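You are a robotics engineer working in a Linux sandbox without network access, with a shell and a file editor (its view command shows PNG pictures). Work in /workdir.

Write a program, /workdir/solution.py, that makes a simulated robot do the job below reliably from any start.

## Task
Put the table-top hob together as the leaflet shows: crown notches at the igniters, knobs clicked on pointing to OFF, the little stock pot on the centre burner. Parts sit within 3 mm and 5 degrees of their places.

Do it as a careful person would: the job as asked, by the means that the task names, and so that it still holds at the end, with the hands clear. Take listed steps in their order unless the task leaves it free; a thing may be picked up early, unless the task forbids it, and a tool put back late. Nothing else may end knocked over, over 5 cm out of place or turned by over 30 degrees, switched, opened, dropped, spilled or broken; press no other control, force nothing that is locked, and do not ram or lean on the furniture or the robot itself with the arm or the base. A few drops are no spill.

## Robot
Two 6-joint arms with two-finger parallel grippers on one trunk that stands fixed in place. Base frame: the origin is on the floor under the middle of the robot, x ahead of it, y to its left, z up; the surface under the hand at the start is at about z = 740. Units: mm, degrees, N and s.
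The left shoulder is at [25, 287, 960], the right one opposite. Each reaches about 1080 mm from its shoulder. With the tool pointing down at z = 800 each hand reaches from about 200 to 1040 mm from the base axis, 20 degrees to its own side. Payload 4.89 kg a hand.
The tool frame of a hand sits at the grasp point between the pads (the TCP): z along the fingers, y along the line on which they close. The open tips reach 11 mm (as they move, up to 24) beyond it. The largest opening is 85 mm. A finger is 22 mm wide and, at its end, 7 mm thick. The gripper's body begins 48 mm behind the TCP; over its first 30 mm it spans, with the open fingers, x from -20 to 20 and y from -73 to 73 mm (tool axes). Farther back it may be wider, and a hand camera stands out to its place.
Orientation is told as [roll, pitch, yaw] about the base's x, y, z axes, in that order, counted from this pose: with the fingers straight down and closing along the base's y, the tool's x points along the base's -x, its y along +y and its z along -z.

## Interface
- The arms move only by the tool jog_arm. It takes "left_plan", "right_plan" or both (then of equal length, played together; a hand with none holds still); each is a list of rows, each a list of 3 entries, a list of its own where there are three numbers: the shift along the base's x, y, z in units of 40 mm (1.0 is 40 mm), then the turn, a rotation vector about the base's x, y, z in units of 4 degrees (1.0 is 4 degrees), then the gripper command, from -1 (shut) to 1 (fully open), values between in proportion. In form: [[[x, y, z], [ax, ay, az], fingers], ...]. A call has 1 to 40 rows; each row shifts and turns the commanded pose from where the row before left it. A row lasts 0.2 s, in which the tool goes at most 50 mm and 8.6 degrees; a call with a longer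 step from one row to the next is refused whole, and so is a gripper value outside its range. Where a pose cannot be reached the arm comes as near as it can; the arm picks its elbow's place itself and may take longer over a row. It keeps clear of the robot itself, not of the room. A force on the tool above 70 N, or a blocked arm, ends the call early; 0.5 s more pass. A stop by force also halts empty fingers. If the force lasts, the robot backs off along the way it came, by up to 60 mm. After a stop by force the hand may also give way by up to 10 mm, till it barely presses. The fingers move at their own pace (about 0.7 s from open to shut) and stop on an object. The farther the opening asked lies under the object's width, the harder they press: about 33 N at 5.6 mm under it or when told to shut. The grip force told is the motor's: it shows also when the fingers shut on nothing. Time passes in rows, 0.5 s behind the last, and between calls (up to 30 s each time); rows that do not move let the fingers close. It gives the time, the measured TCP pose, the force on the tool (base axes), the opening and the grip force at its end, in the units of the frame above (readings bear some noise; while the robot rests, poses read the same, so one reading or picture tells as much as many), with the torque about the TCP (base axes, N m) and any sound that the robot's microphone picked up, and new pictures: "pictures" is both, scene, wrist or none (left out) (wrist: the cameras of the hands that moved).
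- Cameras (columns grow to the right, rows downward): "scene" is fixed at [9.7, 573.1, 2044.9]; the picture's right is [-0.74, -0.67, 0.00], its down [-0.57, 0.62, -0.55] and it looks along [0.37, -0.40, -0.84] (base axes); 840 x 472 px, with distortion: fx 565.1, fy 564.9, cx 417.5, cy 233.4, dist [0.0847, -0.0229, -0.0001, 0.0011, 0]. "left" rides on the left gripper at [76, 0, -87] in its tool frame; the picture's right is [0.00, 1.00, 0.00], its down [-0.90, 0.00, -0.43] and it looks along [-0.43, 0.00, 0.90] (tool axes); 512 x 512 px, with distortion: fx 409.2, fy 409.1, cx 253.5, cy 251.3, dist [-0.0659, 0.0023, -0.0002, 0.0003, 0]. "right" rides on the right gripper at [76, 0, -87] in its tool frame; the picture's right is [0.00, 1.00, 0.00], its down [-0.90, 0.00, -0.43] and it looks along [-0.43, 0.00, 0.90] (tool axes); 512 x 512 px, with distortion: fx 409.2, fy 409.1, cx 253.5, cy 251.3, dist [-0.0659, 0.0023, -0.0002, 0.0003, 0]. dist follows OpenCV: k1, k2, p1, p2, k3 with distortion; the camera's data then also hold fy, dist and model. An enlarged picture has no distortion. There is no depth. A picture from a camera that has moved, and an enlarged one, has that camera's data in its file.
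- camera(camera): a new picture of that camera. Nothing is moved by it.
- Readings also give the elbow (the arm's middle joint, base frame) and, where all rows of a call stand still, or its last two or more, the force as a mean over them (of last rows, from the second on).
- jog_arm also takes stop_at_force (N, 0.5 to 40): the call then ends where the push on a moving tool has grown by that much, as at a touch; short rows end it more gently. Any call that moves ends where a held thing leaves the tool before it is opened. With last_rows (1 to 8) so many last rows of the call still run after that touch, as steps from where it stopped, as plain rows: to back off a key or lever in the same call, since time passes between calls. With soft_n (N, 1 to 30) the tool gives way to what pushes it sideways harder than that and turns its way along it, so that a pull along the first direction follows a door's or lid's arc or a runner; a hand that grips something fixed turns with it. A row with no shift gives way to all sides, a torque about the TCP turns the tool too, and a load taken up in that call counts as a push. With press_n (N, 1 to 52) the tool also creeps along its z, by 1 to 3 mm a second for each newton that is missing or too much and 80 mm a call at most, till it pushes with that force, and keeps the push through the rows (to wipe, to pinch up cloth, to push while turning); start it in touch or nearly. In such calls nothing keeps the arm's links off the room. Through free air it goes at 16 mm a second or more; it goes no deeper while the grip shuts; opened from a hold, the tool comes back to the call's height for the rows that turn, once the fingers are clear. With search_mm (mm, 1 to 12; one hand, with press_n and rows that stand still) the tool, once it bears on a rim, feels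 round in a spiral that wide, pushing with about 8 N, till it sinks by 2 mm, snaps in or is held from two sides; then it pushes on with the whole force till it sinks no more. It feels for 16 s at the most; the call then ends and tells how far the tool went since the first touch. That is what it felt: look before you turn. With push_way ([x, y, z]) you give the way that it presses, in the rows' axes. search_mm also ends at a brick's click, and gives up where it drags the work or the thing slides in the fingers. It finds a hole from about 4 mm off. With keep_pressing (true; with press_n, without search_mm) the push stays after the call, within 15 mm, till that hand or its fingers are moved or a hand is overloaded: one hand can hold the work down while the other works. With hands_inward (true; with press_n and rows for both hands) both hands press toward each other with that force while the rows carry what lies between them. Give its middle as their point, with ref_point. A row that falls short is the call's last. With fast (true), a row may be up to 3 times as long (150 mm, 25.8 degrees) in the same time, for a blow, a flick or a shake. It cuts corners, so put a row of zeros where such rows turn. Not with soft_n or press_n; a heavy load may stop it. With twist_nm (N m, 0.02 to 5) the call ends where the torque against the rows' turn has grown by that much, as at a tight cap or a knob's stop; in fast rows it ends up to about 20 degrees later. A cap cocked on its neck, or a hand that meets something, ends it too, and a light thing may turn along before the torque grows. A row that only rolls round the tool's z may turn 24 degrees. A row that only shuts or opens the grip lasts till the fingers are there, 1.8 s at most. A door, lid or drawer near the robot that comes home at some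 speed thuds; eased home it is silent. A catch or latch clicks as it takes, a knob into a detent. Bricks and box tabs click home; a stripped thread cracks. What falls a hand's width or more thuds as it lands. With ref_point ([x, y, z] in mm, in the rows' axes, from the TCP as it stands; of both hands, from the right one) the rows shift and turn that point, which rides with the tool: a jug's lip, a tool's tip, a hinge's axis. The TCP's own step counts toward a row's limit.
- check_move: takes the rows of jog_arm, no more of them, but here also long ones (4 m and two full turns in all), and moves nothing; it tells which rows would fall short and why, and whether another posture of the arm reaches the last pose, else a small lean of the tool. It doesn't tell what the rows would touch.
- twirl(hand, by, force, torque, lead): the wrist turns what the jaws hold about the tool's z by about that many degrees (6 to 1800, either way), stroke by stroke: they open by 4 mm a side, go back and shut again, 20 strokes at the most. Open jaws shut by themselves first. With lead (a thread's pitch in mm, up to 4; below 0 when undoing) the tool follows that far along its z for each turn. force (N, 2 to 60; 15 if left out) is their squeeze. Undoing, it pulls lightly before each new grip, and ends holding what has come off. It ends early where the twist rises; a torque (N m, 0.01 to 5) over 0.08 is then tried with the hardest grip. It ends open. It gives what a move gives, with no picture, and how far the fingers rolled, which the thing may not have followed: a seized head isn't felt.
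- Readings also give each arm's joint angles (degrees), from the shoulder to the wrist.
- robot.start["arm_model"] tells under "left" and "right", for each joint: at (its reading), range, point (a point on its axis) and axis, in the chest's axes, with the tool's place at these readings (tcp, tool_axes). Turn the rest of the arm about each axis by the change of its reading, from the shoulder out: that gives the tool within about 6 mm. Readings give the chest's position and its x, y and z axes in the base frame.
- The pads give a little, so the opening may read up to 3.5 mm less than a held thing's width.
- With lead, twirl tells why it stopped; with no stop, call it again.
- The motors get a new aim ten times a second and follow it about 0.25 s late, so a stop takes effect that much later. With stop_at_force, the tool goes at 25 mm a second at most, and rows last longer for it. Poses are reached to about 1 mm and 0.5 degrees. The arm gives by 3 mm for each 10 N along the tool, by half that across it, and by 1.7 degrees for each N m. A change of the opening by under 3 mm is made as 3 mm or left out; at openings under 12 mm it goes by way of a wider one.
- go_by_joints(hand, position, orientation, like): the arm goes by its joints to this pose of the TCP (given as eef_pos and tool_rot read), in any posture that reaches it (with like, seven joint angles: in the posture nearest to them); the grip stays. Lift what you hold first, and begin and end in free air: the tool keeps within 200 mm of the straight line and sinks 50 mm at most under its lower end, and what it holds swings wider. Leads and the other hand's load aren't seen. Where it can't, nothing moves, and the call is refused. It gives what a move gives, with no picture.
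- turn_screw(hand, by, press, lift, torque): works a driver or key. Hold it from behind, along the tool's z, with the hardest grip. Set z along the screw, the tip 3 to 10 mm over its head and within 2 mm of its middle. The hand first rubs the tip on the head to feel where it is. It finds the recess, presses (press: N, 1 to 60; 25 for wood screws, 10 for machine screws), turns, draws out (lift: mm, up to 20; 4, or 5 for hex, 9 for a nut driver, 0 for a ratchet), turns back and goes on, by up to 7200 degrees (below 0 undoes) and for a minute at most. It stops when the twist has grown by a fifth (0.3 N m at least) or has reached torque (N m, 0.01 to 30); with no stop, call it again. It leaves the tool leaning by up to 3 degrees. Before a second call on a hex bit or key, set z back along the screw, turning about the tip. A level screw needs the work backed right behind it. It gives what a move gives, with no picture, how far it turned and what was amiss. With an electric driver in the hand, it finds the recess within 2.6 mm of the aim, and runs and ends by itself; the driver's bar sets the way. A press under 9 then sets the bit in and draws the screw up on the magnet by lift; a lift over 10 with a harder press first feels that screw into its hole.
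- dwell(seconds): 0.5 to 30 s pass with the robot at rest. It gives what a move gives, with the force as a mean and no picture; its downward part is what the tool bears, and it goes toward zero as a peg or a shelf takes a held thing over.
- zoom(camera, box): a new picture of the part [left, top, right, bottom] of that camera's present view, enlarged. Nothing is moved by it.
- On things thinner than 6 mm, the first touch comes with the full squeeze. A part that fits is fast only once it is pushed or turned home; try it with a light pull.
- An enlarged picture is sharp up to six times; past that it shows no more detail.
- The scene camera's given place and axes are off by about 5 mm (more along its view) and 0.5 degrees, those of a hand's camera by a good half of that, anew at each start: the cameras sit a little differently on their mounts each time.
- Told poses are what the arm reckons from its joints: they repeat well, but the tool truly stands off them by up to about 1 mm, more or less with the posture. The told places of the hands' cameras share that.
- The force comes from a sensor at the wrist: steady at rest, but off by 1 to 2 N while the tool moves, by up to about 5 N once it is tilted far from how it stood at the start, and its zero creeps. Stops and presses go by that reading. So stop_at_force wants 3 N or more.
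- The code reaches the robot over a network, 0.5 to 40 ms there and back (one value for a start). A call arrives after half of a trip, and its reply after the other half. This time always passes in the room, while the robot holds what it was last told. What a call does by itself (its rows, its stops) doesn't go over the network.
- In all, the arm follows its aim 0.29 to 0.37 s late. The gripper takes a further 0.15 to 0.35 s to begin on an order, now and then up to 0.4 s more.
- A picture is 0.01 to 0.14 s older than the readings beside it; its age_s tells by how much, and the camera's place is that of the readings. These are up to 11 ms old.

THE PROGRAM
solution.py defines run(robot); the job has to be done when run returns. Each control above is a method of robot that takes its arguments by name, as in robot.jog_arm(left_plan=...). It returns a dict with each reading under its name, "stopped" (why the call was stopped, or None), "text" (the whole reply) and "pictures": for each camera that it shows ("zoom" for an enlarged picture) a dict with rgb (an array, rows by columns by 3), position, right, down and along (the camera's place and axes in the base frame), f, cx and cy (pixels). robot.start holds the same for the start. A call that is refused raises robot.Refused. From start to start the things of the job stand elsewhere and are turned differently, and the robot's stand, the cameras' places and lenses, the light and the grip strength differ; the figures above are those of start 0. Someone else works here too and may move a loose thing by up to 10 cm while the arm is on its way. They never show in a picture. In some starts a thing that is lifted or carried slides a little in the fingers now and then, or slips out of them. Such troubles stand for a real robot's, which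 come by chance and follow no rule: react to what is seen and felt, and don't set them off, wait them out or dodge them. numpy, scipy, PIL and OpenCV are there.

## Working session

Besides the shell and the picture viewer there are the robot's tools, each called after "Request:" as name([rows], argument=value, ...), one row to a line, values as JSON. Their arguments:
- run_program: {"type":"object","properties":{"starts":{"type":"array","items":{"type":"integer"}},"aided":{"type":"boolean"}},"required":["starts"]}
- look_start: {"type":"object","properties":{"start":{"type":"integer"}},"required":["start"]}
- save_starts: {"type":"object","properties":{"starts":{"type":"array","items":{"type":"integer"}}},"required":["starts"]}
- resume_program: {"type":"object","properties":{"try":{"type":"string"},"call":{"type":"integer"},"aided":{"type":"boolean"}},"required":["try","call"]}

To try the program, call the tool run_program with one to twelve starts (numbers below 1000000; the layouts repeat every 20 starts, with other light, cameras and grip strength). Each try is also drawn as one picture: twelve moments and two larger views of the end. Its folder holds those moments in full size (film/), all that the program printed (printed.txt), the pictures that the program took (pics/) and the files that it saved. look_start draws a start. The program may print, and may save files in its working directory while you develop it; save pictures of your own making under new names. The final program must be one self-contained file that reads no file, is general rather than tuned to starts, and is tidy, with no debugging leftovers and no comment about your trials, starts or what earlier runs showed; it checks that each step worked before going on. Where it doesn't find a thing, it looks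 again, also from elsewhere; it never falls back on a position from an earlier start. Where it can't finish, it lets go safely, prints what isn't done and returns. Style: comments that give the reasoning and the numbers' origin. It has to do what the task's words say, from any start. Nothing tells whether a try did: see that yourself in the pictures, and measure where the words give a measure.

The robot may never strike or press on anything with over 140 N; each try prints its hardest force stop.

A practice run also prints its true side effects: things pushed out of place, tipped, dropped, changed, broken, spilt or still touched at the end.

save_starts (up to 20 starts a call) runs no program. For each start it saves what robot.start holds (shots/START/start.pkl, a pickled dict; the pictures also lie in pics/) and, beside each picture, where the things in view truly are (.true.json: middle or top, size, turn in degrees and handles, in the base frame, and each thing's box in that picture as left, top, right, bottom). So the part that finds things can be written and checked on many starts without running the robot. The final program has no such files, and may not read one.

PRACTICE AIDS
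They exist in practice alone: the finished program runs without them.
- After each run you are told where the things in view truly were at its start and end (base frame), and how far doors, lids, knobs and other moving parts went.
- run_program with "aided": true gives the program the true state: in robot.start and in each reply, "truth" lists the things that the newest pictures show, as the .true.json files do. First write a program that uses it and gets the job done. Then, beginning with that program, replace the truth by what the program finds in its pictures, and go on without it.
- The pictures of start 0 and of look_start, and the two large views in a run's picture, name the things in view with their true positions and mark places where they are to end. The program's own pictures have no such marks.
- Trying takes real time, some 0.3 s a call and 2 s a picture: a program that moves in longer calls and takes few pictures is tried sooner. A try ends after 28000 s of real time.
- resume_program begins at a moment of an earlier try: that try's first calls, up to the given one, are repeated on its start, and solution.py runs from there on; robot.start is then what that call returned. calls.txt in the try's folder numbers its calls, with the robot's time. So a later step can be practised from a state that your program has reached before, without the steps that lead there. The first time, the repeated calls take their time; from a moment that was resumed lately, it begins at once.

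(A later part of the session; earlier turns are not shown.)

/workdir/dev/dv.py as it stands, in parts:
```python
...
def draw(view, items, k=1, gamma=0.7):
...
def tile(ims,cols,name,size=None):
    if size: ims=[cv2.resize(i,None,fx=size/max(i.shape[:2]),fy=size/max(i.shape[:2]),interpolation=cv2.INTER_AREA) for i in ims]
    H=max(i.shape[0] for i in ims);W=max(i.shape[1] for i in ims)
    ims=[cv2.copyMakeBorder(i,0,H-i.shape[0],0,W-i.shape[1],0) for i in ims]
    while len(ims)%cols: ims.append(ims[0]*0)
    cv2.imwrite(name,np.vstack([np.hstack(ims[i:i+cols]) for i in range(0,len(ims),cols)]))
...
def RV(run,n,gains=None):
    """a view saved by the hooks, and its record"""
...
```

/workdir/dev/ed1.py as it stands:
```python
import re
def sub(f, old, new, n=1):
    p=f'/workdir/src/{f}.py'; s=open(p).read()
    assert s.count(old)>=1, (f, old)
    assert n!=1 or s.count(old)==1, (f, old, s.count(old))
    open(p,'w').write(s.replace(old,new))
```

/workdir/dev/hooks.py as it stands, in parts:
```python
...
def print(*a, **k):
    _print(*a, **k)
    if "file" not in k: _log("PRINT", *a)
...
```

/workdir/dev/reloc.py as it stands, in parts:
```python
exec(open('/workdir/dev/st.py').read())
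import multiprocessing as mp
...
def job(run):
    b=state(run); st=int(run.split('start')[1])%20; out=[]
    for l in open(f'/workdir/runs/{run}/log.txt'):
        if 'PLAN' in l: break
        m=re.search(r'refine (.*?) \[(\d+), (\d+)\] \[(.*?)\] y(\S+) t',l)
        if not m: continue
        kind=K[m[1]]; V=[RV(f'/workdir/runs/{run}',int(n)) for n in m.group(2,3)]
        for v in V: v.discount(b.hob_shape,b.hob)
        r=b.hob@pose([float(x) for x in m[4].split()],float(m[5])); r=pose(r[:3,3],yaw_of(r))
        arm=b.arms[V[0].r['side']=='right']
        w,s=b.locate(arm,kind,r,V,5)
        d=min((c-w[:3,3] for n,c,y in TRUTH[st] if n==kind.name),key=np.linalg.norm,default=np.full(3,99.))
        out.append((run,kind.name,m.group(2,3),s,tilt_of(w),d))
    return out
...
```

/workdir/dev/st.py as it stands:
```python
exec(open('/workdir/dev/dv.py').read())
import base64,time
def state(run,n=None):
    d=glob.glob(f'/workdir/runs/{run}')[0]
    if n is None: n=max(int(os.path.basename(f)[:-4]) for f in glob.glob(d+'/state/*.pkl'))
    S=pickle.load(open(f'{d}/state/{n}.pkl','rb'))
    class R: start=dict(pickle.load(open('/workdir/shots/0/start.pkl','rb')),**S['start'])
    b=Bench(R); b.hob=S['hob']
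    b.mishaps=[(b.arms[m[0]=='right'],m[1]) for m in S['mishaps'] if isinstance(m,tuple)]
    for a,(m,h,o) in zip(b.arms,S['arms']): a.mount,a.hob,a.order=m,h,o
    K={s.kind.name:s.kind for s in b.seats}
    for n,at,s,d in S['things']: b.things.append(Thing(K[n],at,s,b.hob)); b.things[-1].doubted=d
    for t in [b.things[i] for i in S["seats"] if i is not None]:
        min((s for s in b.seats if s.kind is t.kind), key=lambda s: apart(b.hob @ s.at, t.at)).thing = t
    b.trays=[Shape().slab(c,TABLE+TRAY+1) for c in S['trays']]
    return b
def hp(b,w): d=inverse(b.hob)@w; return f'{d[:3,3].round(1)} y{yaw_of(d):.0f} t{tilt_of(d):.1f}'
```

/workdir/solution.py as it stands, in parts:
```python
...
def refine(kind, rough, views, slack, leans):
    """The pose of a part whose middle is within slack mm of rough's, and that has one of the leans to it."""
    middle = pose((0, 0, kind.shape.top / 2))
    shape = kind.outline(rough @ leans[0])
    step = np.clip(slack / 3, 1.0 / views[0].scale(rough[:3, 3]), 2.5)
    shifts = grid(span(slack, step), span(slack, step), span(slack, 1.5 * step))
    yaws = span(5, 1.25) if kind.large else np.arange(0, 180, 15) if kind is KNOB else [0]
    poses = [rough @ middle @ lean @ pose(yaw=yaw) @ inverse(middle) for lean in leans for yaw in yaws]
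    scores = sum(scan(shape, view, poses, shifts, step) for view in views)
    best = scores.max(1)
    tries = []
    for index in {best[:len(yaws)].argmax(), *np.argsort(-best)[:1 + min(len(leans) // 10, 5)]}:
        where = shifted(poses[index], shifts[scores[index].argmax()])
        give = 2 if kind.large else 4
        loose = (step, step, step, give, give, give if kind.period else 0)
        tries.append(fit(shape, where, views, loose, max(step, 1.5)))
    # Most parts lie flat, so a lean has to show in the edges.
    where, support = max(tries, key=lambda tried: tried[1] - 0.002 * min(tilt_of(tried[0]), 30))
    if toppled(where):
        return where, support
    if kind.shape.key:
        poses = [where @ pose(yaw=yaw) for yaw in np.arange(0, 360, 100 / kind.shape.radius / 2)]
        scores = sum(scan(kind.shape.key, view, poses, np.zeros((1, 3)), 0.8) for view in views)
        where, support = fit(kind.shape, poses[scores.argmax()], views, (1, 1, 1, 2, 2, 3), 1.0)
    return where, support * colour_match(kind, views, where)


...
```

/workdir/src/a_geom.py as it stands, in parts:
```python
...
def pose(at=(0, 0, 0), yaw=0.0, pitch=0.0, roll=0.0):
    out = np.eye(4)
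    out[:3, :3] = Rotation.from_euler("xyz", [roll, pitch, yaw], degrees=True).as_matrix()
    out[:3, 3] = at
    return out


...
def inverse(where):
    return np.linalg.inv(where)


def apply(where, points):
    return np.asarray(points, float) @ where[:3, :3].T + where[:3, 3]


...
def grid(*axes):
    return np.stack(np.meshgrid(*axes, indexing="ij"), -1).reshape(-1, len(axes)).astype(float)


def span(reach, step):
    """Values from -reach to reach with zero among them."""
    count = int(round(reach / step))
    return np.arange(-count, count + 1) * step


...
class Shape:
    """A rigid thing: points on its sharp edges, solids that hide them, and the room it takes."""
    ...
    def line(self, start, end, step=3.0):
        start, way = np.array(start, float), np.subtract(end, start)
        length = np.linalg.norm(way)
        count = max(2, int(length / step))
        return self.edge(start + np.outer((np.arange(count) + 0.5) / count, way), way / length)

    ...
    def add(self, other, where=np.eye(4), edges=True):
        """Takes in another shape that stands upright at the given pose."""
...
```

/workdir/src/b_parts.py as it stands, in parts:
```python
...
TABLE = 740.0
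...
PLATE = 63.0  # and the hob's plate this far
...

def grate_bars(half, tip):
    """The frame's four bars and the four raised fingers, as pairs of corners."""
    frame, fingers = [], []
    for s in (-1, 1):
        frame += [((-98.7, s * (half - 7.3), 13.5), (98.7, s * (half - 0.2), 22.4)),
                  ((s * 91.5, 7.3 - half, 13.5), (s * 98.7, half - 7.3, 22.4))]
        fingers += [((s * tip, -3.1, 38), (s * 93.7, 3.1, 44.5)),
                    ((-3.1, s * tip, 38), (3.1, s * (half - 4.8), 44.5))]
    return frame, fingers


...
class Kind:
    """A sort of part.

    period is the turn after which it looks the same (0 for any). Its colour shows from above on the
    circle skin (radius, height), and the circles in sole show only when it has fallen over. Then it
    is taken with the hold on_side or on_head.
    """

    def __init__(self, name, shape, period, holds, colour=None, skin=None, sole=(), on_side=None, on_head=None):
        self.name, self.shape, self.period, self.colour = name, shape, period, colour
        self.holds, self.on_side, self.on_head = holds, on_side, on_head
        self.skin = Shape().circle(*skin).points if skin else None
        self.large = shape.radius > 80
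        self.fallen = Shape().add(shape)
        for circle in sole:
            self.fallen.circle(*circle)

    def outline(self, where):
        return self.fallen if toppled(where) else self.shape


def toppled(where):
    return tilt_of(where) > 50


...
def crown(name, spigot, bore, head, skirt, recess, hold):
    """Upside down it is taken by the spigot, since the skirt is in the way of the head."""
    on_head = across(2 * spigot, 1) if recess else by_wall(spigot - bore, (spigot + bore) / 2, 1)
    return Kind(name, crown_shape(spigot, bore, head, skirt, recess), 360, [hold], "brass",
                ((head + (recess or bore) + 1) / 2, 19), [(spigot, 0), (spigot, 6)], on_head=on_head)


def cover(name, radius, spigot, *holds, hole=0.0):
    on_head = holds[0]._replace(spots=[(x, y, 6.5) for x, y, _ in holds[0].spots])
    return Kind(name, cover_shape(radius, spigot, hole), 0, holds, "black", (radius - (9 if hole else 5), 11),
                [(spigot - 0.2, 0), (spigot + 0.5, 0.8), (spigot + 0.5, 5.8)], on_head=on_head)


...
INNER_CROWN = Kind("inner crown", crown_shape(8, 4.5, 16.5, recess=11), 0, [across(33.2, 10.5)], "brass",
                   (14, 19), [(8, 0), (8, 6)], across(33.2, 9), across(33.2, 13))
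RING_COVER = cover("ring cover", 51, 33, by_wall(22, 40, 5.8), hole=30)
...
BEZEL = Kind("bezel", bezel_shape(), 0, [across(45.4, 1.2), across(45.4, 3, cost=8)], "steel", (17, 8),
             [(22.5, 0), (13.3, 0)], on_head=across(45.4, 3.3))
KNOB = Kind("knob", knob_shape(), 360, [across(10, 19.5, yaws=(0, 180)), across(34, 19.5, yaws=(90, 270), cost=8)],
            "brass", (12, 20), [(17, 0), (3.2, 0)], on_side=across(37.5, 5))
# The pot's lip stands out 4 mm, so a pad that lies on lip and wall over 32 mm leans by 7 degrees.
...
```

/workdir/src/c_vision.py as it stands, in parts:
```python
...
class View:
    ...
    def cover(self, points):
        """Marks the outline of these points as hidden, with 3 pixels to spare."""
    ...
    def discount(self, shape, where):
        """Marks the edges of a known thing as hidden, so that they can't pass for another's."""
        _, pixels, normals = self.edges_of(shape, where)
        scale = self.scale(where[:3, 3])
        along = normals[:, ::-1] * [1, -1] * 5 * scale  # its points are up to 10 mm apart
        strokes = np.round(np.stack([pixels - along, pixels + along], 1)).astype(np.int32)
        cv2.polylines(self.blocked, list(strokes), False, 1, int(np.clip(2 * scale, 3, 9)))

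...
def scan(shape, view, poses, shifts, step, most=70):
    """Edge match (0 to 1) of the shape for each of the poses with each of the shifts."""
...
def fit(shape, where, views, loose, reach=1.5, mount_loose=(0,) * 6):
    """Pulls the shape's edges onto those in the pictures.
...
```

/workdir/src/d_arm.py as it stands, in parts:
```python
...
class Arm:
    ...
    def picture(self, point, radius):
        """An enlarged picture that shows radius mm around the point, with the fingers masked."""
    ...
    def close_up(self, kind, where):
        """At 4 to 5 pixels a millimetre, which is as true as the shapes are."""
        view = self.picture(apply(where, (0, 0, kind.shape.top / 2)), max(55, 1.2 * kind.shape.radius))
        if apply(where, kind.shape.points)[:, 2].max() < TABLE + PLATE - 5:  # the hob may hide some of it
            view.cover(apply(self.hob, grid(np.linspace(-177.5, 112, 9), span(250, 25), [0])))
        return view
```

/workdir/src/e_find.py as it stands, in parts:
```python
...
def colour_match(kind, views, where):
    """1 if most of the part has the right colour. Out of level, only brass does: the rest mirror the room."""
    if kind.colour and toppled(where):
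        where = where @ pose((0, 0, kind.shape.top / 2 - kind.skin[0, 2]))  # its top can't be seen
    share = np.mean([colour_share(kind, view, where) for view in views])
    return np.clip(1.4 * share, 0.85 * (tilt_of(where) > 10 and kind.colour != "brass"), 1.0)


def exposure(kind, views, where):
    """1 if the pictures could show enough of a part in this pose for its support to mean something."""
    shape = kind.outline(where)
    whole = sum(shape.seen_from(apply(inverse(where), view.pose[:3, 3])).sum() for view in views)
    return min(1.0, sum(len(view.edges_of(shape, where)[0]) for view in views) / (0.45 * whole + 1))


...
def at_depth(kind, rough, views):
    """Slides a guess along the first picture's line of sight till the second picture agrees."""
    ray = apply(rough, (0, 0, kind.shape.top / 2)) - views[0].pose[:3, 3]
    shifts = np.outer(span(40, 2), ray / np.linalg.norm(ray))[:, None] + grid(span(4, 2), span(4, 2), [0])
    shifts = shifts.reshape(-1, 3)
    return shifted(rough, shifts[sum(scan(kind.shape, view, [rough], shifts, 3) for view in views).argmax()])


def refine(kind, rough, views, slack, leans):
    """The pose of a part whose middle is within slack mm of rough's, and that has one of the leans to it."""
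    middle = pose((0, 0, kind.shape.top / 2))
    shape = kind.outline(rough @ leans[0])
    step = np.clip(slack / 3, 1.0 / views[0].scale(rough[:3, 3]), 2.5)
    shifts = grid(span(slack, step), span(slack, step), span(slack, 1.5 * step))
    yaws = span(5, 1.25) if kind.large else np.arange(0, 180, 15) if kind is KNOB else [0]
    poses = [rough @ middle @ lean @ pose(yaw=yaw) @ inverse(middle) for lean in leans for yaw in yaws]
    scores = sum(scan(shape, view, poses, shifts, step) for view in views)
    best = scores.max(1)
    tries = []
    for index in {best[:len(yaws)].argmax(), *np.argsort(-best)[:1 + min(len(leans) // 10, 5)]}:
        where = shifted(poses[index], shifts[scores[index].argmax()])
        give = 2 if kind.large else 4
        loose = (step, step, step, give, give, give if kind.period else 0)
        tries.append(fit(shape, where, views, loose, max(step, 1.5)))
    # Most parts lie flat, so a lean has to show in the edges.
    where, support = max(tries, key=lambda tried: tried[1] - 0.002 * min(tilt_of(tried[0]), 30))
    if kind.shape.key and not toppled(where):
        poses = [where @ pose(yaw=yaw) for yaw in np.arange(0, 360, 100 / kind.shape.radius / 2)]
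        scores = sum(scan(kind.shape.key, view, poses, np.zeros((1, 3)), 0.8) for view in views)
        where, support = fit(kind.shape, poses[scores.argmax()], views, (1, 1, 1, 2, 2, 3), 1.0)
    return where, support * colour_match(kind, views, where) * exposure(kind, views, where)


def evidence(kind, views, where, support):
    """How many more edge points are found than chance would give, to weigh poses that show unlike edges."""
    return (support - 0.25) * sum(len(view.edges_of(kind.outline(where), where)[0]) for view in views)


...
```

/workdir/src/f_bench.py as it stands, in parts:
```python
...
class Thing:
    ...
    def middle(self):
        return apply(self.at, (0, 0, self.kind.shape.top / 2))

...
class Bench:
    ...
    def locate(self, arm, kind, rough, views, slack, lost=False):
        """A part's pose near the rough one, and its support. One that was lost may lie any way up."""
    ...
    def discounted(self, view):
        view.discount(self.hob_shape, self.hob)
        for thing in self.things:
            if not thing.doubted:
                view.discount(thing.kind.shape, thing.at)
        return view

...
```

View /tmp/a.png

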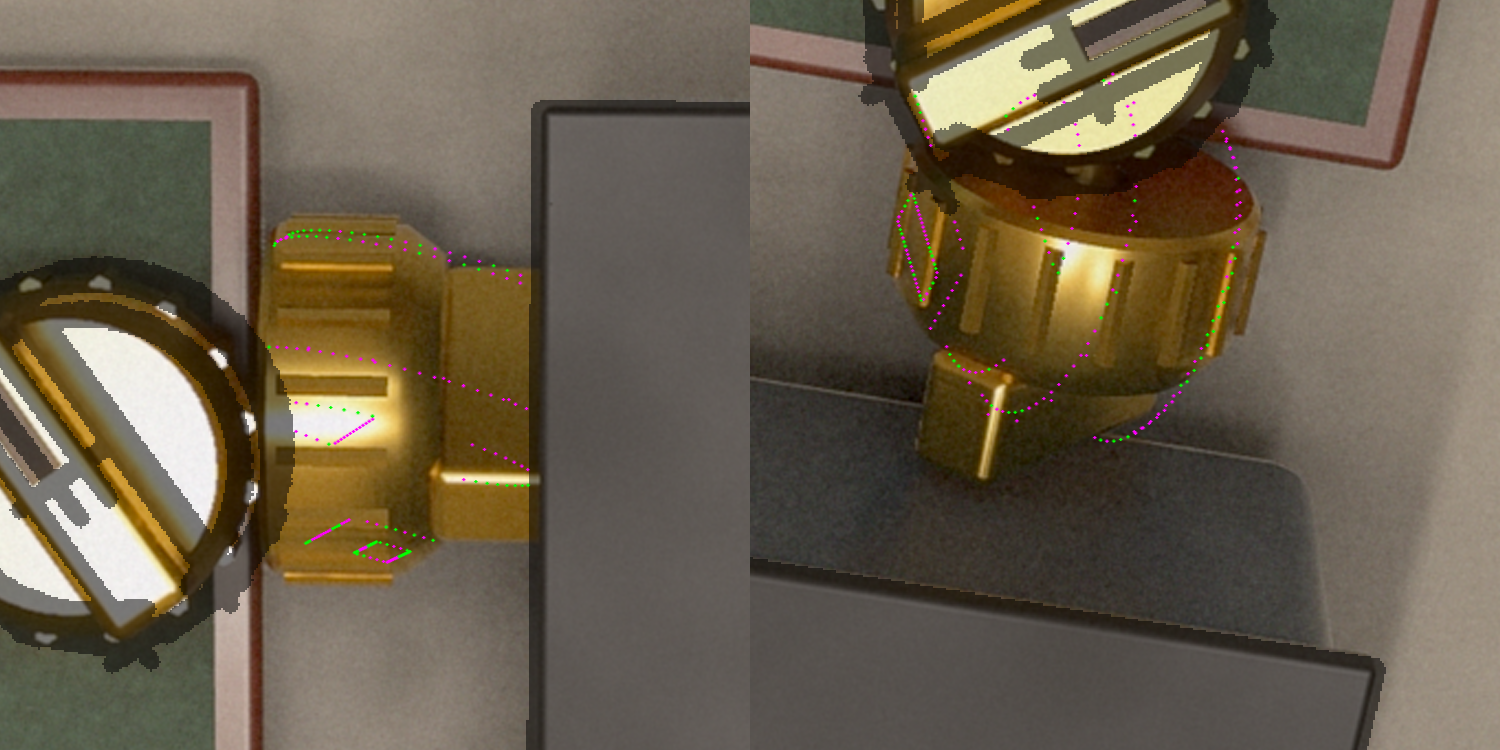

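```bash
cd /workdir && cat > /tmp/e.py <<'E'
exec(open('/workdir/dev/ed1.py').read())
sub('b_parts','''def grate_bars(half, tip):''','''def rings(*circles):
    shape = Shape()
    for radius, z in circles:
        shape.circle(radius, z)
    return shape


def knob_flanks():
    """The edges that a knob shows when it lies on its side: foot, bore, ribs and the blade's corners."""
    shape = rings((17, 0), (3.2, 0))
    for angle, y in grid(np.arange(16) * 22.5, (-0.9, 0.9)):
        shape.line(*apply(pose(yaw=angle), [(18.8, y, 2), (18.8, y, 13)]), 2.0)
    for x, y in grid((-16.9, 16.9), (-4.9, 4.9)):
        shape.line((x, y, 18), (x, y, 29), 1.0)
    return shape


def grate_bars(half, tip):''')
sub('b_parts','''    circle skin (radius, height), and the circles in sole show only when it has fallen over. Then it
''','''    circle skin (radius, height), and the edges in sole show only when it has fallen over. Then it
''')
sub('b_parts','''skin=None, sole=(), on_side''','''skin=None, sole=None, on_side''')
sub('b_parts','''        self.fallen = Shape().add(shape)
        for circle in sole:
            self.fallen.circle(*circle)
''','''        self.fallen = Shape().add(shape).add(sole or Shape())
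''')
sub('b_parts','[(spigot, 0), (spigot, 6)], on_head=on_head)','rings((spigot, 0), (spigot, 6)), on_head=on_head)')
sub('b_parts','[(spigot - 0.2, 0), (spigot + 0.5, 0.8), (spigot + 0.5, 5.8)], on_head','rings((spigot - 0.2, 0), (spigot + 0.5, 0.8), (spigot + 0.5, 5.8)), on_head')
sub('b_parts','(14, 19), [(8, 0), (8, 6)], across','(14, 19), rings((8, 0), (8, 6)), across')
sub('b_parts','[(22.5, 0), (13.3, 0)], on_head','rings((22.5, 0), (13.3, 0)), on_head')
sub('b_parts','[(17, 0), (3.2, 0)], on_side','knob_flanks(), on_side')
E
python3 /tmp/e.py
cat > /tmp/a.py <<'E'
exec(open('/workdir/dev/st.py').read())
def test(run,n,kind,vs,rough,yaw=90):
    b=state(run,n); V=[RV(run,k) for k in vs]; arm=b.arms[V[0].r['side']=='right']
    r=b.hob@pose(rough); r=pose(r[:3,3],yaw)
    for v in V:
        if apply(r,kind.shape.points)[:,2].max()<TABLE+PLATE-5: v.cover(apply(arm.hob,grid(np.linspace(-177.5,112,9),span(250,25),[0])))
        b.discounted(v)
    best=[]
    for rr in (r,at_depth(kind,r,V)):
        t=time.time(); w,s=b.locate(arm,kind,rr,V,5,True); print(run,vs,hp(b,rr),'->',hp(b,w),(inverse(b.hob)@w)[:3,2],f's{s:.2f} e{evidence(kind,V,w,s):.0f} x{exposure(kind,V,w):.2f} c{colour_match(kind,V,w):.2f} {time.time()-t:.1f}s'); best.append((s,w))
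    w=max(best,key=lambda x:x[0])[1]
    return [draw(v,[(kind.outline(w),w)],2.2)[250:900,250:900] for v in V]
ims=test('027_start73',635,KNOB,(638,642),(-144.5,-277.3,-62.6))
ims+=test('027_start73',635,KNOB,(639,643),(-149.58,-267.23,-32.66),30)
test('027_start73',635,KNOB,(640,644),(-19.75,-174.55,0.5))
test('027_start73',635,KNOB,(650,654),(-132.41,199.91,30))
test('027_start73',635,KNOB,(648,652),(21.29,257.2,36.29))
tile(ims,4,'/tmp/a.png',420)
E
python3 /tmp/a.py; grep -l "FOUND knob.* t90" runs/02[3-6]*/log.txt; grep -h -B8 "FOUND knob.* t90" runs/02[3-6]*/log.txt | cut -c1-150
```

```text
027_start73 (638, 642) [-144.5 -277.3  -62.6] y90 t0.1 -> [-144.5 -281.   -46.5] y121 t101.1 [ 0.03  0.98 -0.19] s0.38 e70 x1.00 c1.00 4.3s
027_start73 (638, 642) [-143.9 -276.5  -50.7] y90 t0.1 -> [-144.7 -281.2  -43.6] y120 t102.6 [ 0.03  0.98 -0.22] s0.35 e57 x1.00 c1.00 4.7s
027_start73 (639, 643) [-149.6 -267.2  -32.7] y30 t0.1 -> [-147.  -279.9  -29.8] y134 t96.7 [ 0.03  0.99 -0.12] s0.29 e27 x1.00 c1.00 4.5s
027_start73 (639, 643) [-145.3 -267.2  -68.4] y30 t0.1 -> [-144.8 -279.1  -43.9] y75 t90.5 [ 0.03  1.   -0.01] s0.46 e135 x1.00 c1.00 4.5s
027_start73 (640, 644) [ -19.7 -174.6    0.5] y90 t0.1 -> [ -15.1 -180.2   15.9] y129 t131.9 [-0.06  0.74 -0.67] s0.00 e-94 x1.00 c1.00 4.3s
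027_start73 (640, 644) [ -13.2 -170.9  -10.5] y90 t0.1 -> [ -15.8 -176.2   11.7] y85 t136.8 [ 0.13  0.67 -0.73] s0.00 e-88 x1.00 c1.00 4.1s
027_start73 (650, 654) [-132.4  199.9   30. ] y90 t0.1 -> [-129.4  197.1   23.9] y32 t20.8 [-0.25 -0.25  0.93] s0.29 e8 x0.90 c1.00 4.5s
027_start73 (650, 654) [-136.4  184.2    9.4] y90 t0.1 -> [-137.6  183.1   13. ] y28 t19.0 [-0.17 -0.28  0.95] s0.29 e5 x0.76 c1.00 3.9s
027_start73 (648, 652) [ 21.3 257.2  36.3] y90 t0.1 -> [ 20.4 270.2  34.7] y29 t28.2 [-0.01 -0.47  0.88] s0.09 e-45 x1.00 c0.73 4.4s
027_start73 (648, 652) [ 22.  257.4  47. ] y90 t0.1 -> [ 27.3 264.5  45.3] y101 t12.9 [-0.05 -0.22  0.97] s0.04 e-65 x1.00 c0.44 4.0s
runs/026_start48/log.txt
[8 1367s]   refine knob [4, 8] [-106.02 -304.88  -17.79] y150.1 t0.1 -> [-104.06 -304.85  -23.12] y146.1 t1.7 s0.22 e-15
[8 1367s]   refine knob [4, 8] [-106.02 -304.88  -17.79] y150.1 t0.1 -> [-105.71 -320.88  -15.85] y146.5 t77.0 s0.23 e-10
[8 1367s]   refine knob [4, 8] [ -95.38 -311.67  -46.91] y150.1 t0.1 -> [-101.25 -308.64  -44.77] y146.8 t23.0 s0.29 e23
[8 1367s]   refine knob [4, 8] [ -95.38 -311.67  -46.91] y150.1 t0.1 -> [-105.94 -303.43  -36.78] y-29.8 t89.9 s0.58 e160
[9 1367s]   refine knob [5, 9] [ -85.98 -304.86  -62.77] y150.1 t0.1 -> [ -86.17 -304.81  -60.5 ] y149.2 t1.5 s0.20 e-28
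[9 1367s]   refine knob [5, 9] [ -85.98 -304.86  -62.77] y150.1 t0.1 -> [-105.83 -303.48  -37.21] y158.4 t90.1 s0.52 e133
[9 1367s]   refine knob [5, 9] [ -94.1  -303.98  -29.88] y150.1 t0.1 -> [ -95.5  -307.31  -36.59] y150.0 t10.7 s0.27 e9
[9 1367s]   refine knob [5, 9] [ -94.1  -303.98  -29.88] y150.1 t0.1 -> [-105.87 -302.6   -35.14] y170.4 t90.2 s0.47 e108
[9 1367s]   FOUND knob [-106.   -303.45  -36.84] y-30.0 t90.0 s0.61
```

View /tmp/a.png

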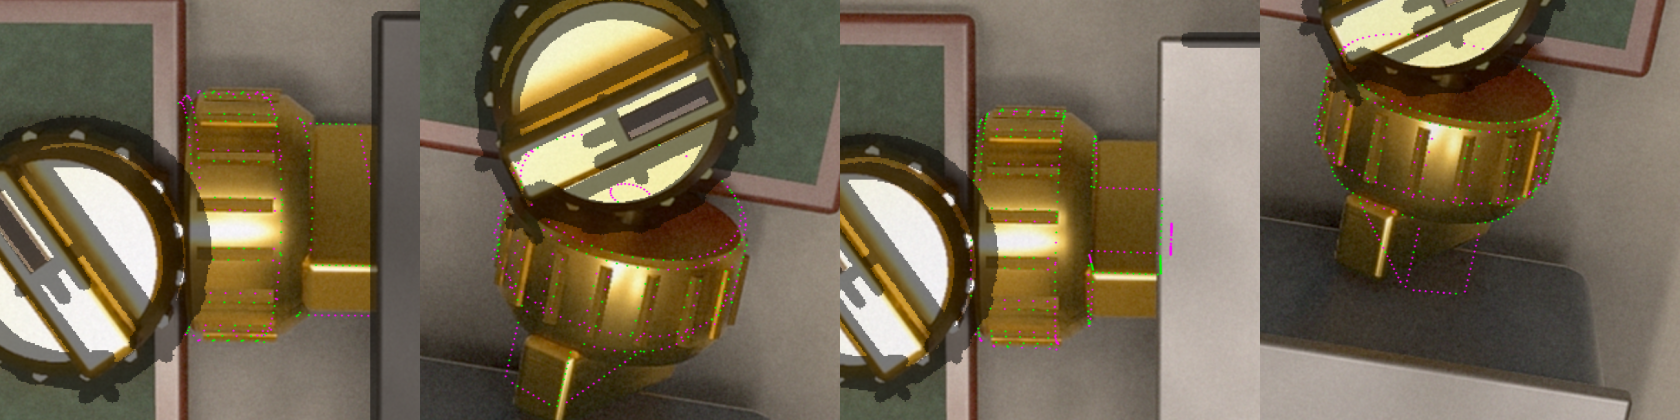

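```bash
cd /workdir && cat > /tmp/e.py <<'E'
exec(open('/workdir/dev/ed1.py').read())
sub('e_find','''    if kind.shape.key and not toppled(where):
''','''    if kind.shape.key:
        marks = shape if toppled(where) else kind.shape.key
''')
sub('e_find','''scan(kind.shape.key, view, poses''','''scan(marks, view, poses''')
sub('e_find','''fit(kind.shape, poses[scores.argmax()], views''','''fit(shape, poses[scores.argmax()], views''')
sub('d_arm','''        view = self.picture(apply(where, (0, 0, kind.shape.top / 2)), max(55, 1.2 * kind.shape.radius))
        if apply(where, kind.shape.points)[:, 2].max() < TABLE + PLATE - 5:  # the hob may hide some of it
''','''        middle = apply(where, (0, 0, kind.shape.top / 2))
        view = self.picture(middle, max(55, 1.2 * kind.shape.radius))
        if middle[2] < TABLE + PLATE - 10:  # the hob may hide some of it
''')
E
python3 /tmp/e.py; sed -i 's/if apply(r,kind.shape.points)\[:,2\].max()<TABLE+PLATE-5/if r[2,3]+15<TABLE+PLATE-10/' /tmp/a.py; cat >> /tmp/a.py <<'E'
test('026_start48',sorted(int(f[:-4]) for f in os.listdir('/workdir/runs/026_start48/state'))[0],KNOB,(4,8),(-106.02,-304.88,-17.79),150)
test('026_start48',sorted(int(f[:-4]) for f in os.listdir('/workdir/runs/026_start48/state'))[0],KNOB,(5,9),(-85.98,-304.86,-62.77),150)
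E
python3 /tmp/a.py; python3 - <<'E'
s=open('/workdir/dev/reloc.py').read()
s=s.replace("        for v in V: v.discount(b.hob_shape,b.hob)\n","        for v in V:\n            v.discount(b.hob_shape,b.hob)\n            if float(m[4].split()[2])+kind.shape.top/2<-10: v.cover(apply(b.hob,grid(np.linspace(-177.5,112,9),span(250,25),[0])))\n")
open('/workdir/dev/reloc.py','w').write(s)
E
time OMP_NUM_THREADS=1 python3 dev/reloc.py /tmp/r.pkl 027
```

```text
027_start73 (638, 642) [-144.5 -277.3  -62.6] y90 t0.1 -> [-144.6 -281.   -46.5] y120 t101.0 [ 0.03  0.98 -0.19] s0.39 e74 x1.00 c1.00 4.8s
027_start73 (638, 642) [-143.9 -276.5  -50.7] y90 t0.1 -> [-144.6 -281.3  -44. ] y120 t103.3 [ 0.02  0.97 -0.23] s0.34 e49 x1.00 c1.00 4.7s
027_start73 (639, 643) [-149.6 -267.2  -32.7] y30 t0.1 -> [-145.5 -277.8  -28.6] y52 t90.0 [ 0.  1. -0.] s0.00 e-150 x1.00 c0.90 4.7s
027_start73 (639, 643) [-145.8 -269.   -64.4] y30 t0.1 -> [-144.7 -278.9  -44.5] y122 t90.5 [ 0.01  1.   -0.01] s0.54 e162 x1.00 c1.00 5.1s
027_start73 (640, 644) [ -19.7 -174.6    0.5] y90 t0.1 -> [ -20.  -175.8   -5.2] y93 t37.9 [0.57 0.23 0.79] s0.00 e-50 x1.00 c0.64 5.0s
027_start73 (640, 644) [ -13.2 -170.9  -10.5] y90 t0.1 -> [ -16.6 -176.3   12.9] y-60 t137.5 [ 0.17  0.66 -0.74] s0.00 e-95 x1.00 c0.81 4.6s
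027_start73 (650, 654) [-132.4  199.9   30. ] y90 t0.1 -> [-129.4  197.1   23.9] y32 t20.8 [-0.25 -0.25  0.93] s0.29 e8 x0.90 c1.00 4.7s
027_start73 (650, 654) [-136.4  184.2    9.4] y90 t0.1 -> [-137.6  183.1   13. ] y28 t19.0 [-0.17 -0.28  0.95] s0.29 e5 x0.76 c1.00 4.4s
027_start73 (648, 652) [ 21.3 257.2  36.3] y90 t0.1 -> [ 20.4 270.2  34.7] y29 t28.2 [-0.01 -0.47  0.88] s0.09 e-45 x1.00 c0.73 4.7s
027_start73 (648, 652) [ 22.  257.4  47. ] y90 t0.1 -> [ 27.3 264.5  45.3] y101 t12.9 [-0.05 -0.22  0.97] s0.04 e-65 x1.00 c0.44 4.7s
026_start48 (4, 8) [-106.  -304.9  -17.8] y150 t0.1 -> [-108.8 -300.3  -12.2] y123 t80.9 [ 0.84 -0.51  0.16] s0.23 e-14 x1.00 c1.00 5.5s
026_start48 (4, 8) [ -95.4 -311.7  -46.9] y150 t0.1 -> [-106.  -303.3  -36.4] y157 t90.0 [ 0.85 -0.52  0.  ] s0.56 e234 x1.00 c1.00 5.2s
026_start48 (5, 9) [ -86.  -304.9  -62.8] y150 t0.1 -> [-105.9 -303.4  -36.8] y-23 t90.1 [ 0.86 -0.52 -0.  ] s0.54 e210 x1.00 c1.00 4.9s
026_start48 (5, 9) [ -94.1 -304.   -29.9] y150 t0.1 -> [-106.  -303.4  -36.5] y-23 t90.1 [ 0.86 -0.52 -0.  ] s0.52 e200 x1.00 c1.00 4.7s
big crown      n 12 true min 0.63 med 0.75 tilted 0 err rms [0.82 0.67 0.87] | false n0 top []
medium crown   n 12 true min 0.81 med 0.83 tilted 0 err rms [0.55 0.7  0.54] | false n7 top [0.25 0.22 0.22 0.21]
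small crown    n 12 true min 0.72 med 0.84 tilted 0 err rms [0.62 0.78 0.55] | false n17 top [0.27 0.24 0.23 0.22]
inner crown    n 13 true min 0.41 med 0.57 tilted 0 err rms [0.72 0.73 0.79] | false n5 top [0.32 0.27 0.07 0.05]
ring cover     n 12 true min 0.66 med 0.73 tilted 0 err rms [0.77 0.71 0.76] | false n0 top []
inner cover    n 12 true min 0.60 med 0.75 tilted 0 err rms [0.72 0.84 0.7 ] | false n4 top [0.15 0.11 0.   0.  ]
medium cover   n 12 true min 0.65 med 0.73 tilted 0 err rms [0.61 0.76 0.8 ] | false n37 top [0.26 0.24 0.24 0.24]
small cover    n 12 true min 0.64 med 0.74 tilted 0 err rms [0.57 0.68 0.7 ] | false n38 top [0.27 0.27 0.25 0.25]
centre grate   n 12 true min 0.71 med 0.79 tilted 0 err rms [0.55 0.88 0.56] | false n36 top [0.4  0.39 0.39 0.39]
side grate     n 24 true min 0.65 med 0.77 tilted 1 err rms [0.87 1.05 0.81] | false n36 top [0.49 0.47 0.46 0.35]
bezel          n 37 true min 0.45 med 0.63 tilted 2 err rms [0.75 0.67 0.6 ] | false n125 top [0.33 0.28 0.27 0.25]
pot            n 12 true min 0.63 med 0.71 tilted 0 err rms [0.6  0.93 0.63] | false n36 top [0.29 0.28 0.25 0.25]
real	5m5.538s
user	9m59.551s
sys	0m1.865s
```

```bash
cd /workdir && ls -la src dev bak && wc -l src/*.py && ls runs | tail -20
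```

```text
bak:
total 16
drwxr-xr-x 4 agent agent 4096 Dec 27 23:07 .
drwxr-xr-x 9 agent agent 4096 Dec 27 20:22 ..
drwxr-xr-x 2 agent agent 4096 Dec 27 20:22 src022
drwxr-xr-x 2 agent agent 4096 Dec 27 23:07 src027

dev:
total 208
drwxr-xr-x 2 agent agent 4096 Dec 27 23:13 .
drwxr-xr-x 9 agent agent 4096 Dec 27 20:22 ..
-rwxr-xr-x 1 agent agent  230 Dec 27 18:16 before.sh
-rw-r--r-- 1 agent agent  857 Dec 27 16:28 d1.py
-rw-r--r-- 1 agent agent 1330 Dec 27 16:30 d2.py
-rw-r--r-- 1 agent agent 1074 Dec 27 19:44 drops.py
-rw-r--r-- 1 agent agent 4995 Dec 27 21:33 dv.py
-rw-r--r-- 1 agent agent 1505 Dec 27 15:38 e1.py
-rw-r--r-- 1 agent agent 1288 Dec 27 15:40 e2.py
-rw-r--r-- 1 agent agent 1567 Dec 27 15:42 e3.py
-rw-r--r-- 1 agent agent 1899 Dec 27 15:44 e4.py
-rw-r--r-- 1 agent agent 3342 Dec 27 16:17 e5.py
-rw-r--r-- 1 agent agent  222 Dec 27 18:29 ed1.py
-rw-r--r-- 1 agent agent 2934 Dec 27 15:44 exlib.py
-rw-r--r-- 1 agent agent 6515 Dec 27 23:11 hooks.py
-rw-r--r-- 1 agent agent  621 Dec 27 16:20 k1.py
-rw-r--r-- 1 agent agent 1441 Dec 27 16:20 k2.py
-rw-r--r-- 1 agent agent  870 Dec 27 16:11 lay.py
-rw-r--r-- 1 agent agent 1030 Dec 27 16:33 lf.py
-rwxr-xr-x 1 agent agent  100 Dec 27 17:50 lg.sh
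-rw-r--r-- 1 agent agent 1170 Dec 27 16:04 m1.py
-rw-r--r-- 1 agent agent 3260 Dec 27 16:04 m2.py
-rw-r--r-- 1 agent agent 2638 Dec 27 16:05 m3.py
-rw-r--r-- 1 agent agent 2266 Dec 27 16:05 m4.py
-rw-r--r-- 1 agent agent 1292 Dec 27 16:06 m5.py
-rw-r--r-- 1 agent agent 4285 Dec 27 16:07 m6.py
-rw-r--r-- 1 agent agent  130 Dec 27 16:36 mk.sh
-rw-r--r-- 1 agent agent  162 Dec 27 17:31 mkr.sh
-rw-r--r-- 1 agent agent  679 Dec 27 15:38 mont.py
-rw-r--r-- 1 agent agent  224 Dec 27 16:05 mount0_left.npy
-rw-r--r-- 1 agent agent  224 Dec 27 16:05 mount0_right.npy
-rw-r--r-- 1 agent agent  308 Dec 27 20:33 one.py
-rw-r--r-- 1 agent agent  646 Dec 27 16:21 p1.py
-rw-r--r-- 1 agent agent 1642 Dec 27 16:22 p2.py
-rw-r--r-- 1 agent agent 1637 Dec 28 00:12 reloc.py
-rw-r--r-- 1 agent agent 1439 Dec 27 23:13 resume.py
-rw-r--r-- 1 agent agent 6110 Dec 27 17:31 s014_570.pkl
-rw-r--r-- 1 agent agent  741 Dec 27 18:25 slides.py
-rw-r--r-- 1 agent agent 1036 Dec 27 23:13 st.py
-rwxr-xr-x 1 agent agent  299 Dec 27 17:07 sum.sh
-rw-r--r-- 1 agent agent  518 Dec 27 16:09 t1.py
-rw-r--r-- 1 agent agent  328 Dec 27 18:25 v1.py
-rw-r--r-- 1 agent agent  374 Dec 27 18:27 v2.py
-rw-r--r-- 1 agent agent  559 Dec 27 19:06 v3.py
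-rw-r--r-- 1 agent agent  301 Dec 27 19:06 v4.py
-rw-r--r-- 1 agent agent  772 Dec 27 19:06 v5.py
-rw-r--r-- 1 agent agent  560 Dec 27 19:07 v6.py
-rw-r--r-- 1 agent agent  915 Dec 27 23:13 x_grate.py

src:
total 104
drwxr-xr-x 2 agent agent  4096 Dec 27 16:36 .
drwxr-xr-x 9 agent agent  4096 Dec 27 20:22 ..
-rw-r--r-- 1 agent agent  7700 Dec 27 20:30 a_geom.py
-rw-r--r-- 1 agent agent 14546 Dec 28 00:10 b_parts.py
-rw-r--r-- 1 agent agent  9675 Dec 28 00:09 c_vision.py
-rw-r--r-- 1 agent agent  9364 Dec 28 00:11 d_arm.py
-rw-r--r-- 1 agent agent  6796 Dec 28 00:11 e_find.py
-rw-r--r-- 1 agent agent 19126 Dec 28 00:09 f_bench.py
-rw-r--r-- 1 agent agent 19377 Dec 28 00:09 g_work.py
  196 src/a_geom.py
  317 src/b_parts.py
  180 src/c_vision.py
  187 src/d_arm.py
  126 src/e_find.py
  346 src/f_bench.py
  411 src/g_work.py
 1763 total
022_start51
022_start53
022_start54
023_start51
024_start42
025_start42
026_start48
027_start60
027_start62
027_start63
027_start65
027_start66
027_start67
027_start69
027_start70
027_start72
027_start73
027_start74
027_start75
028_start66
```

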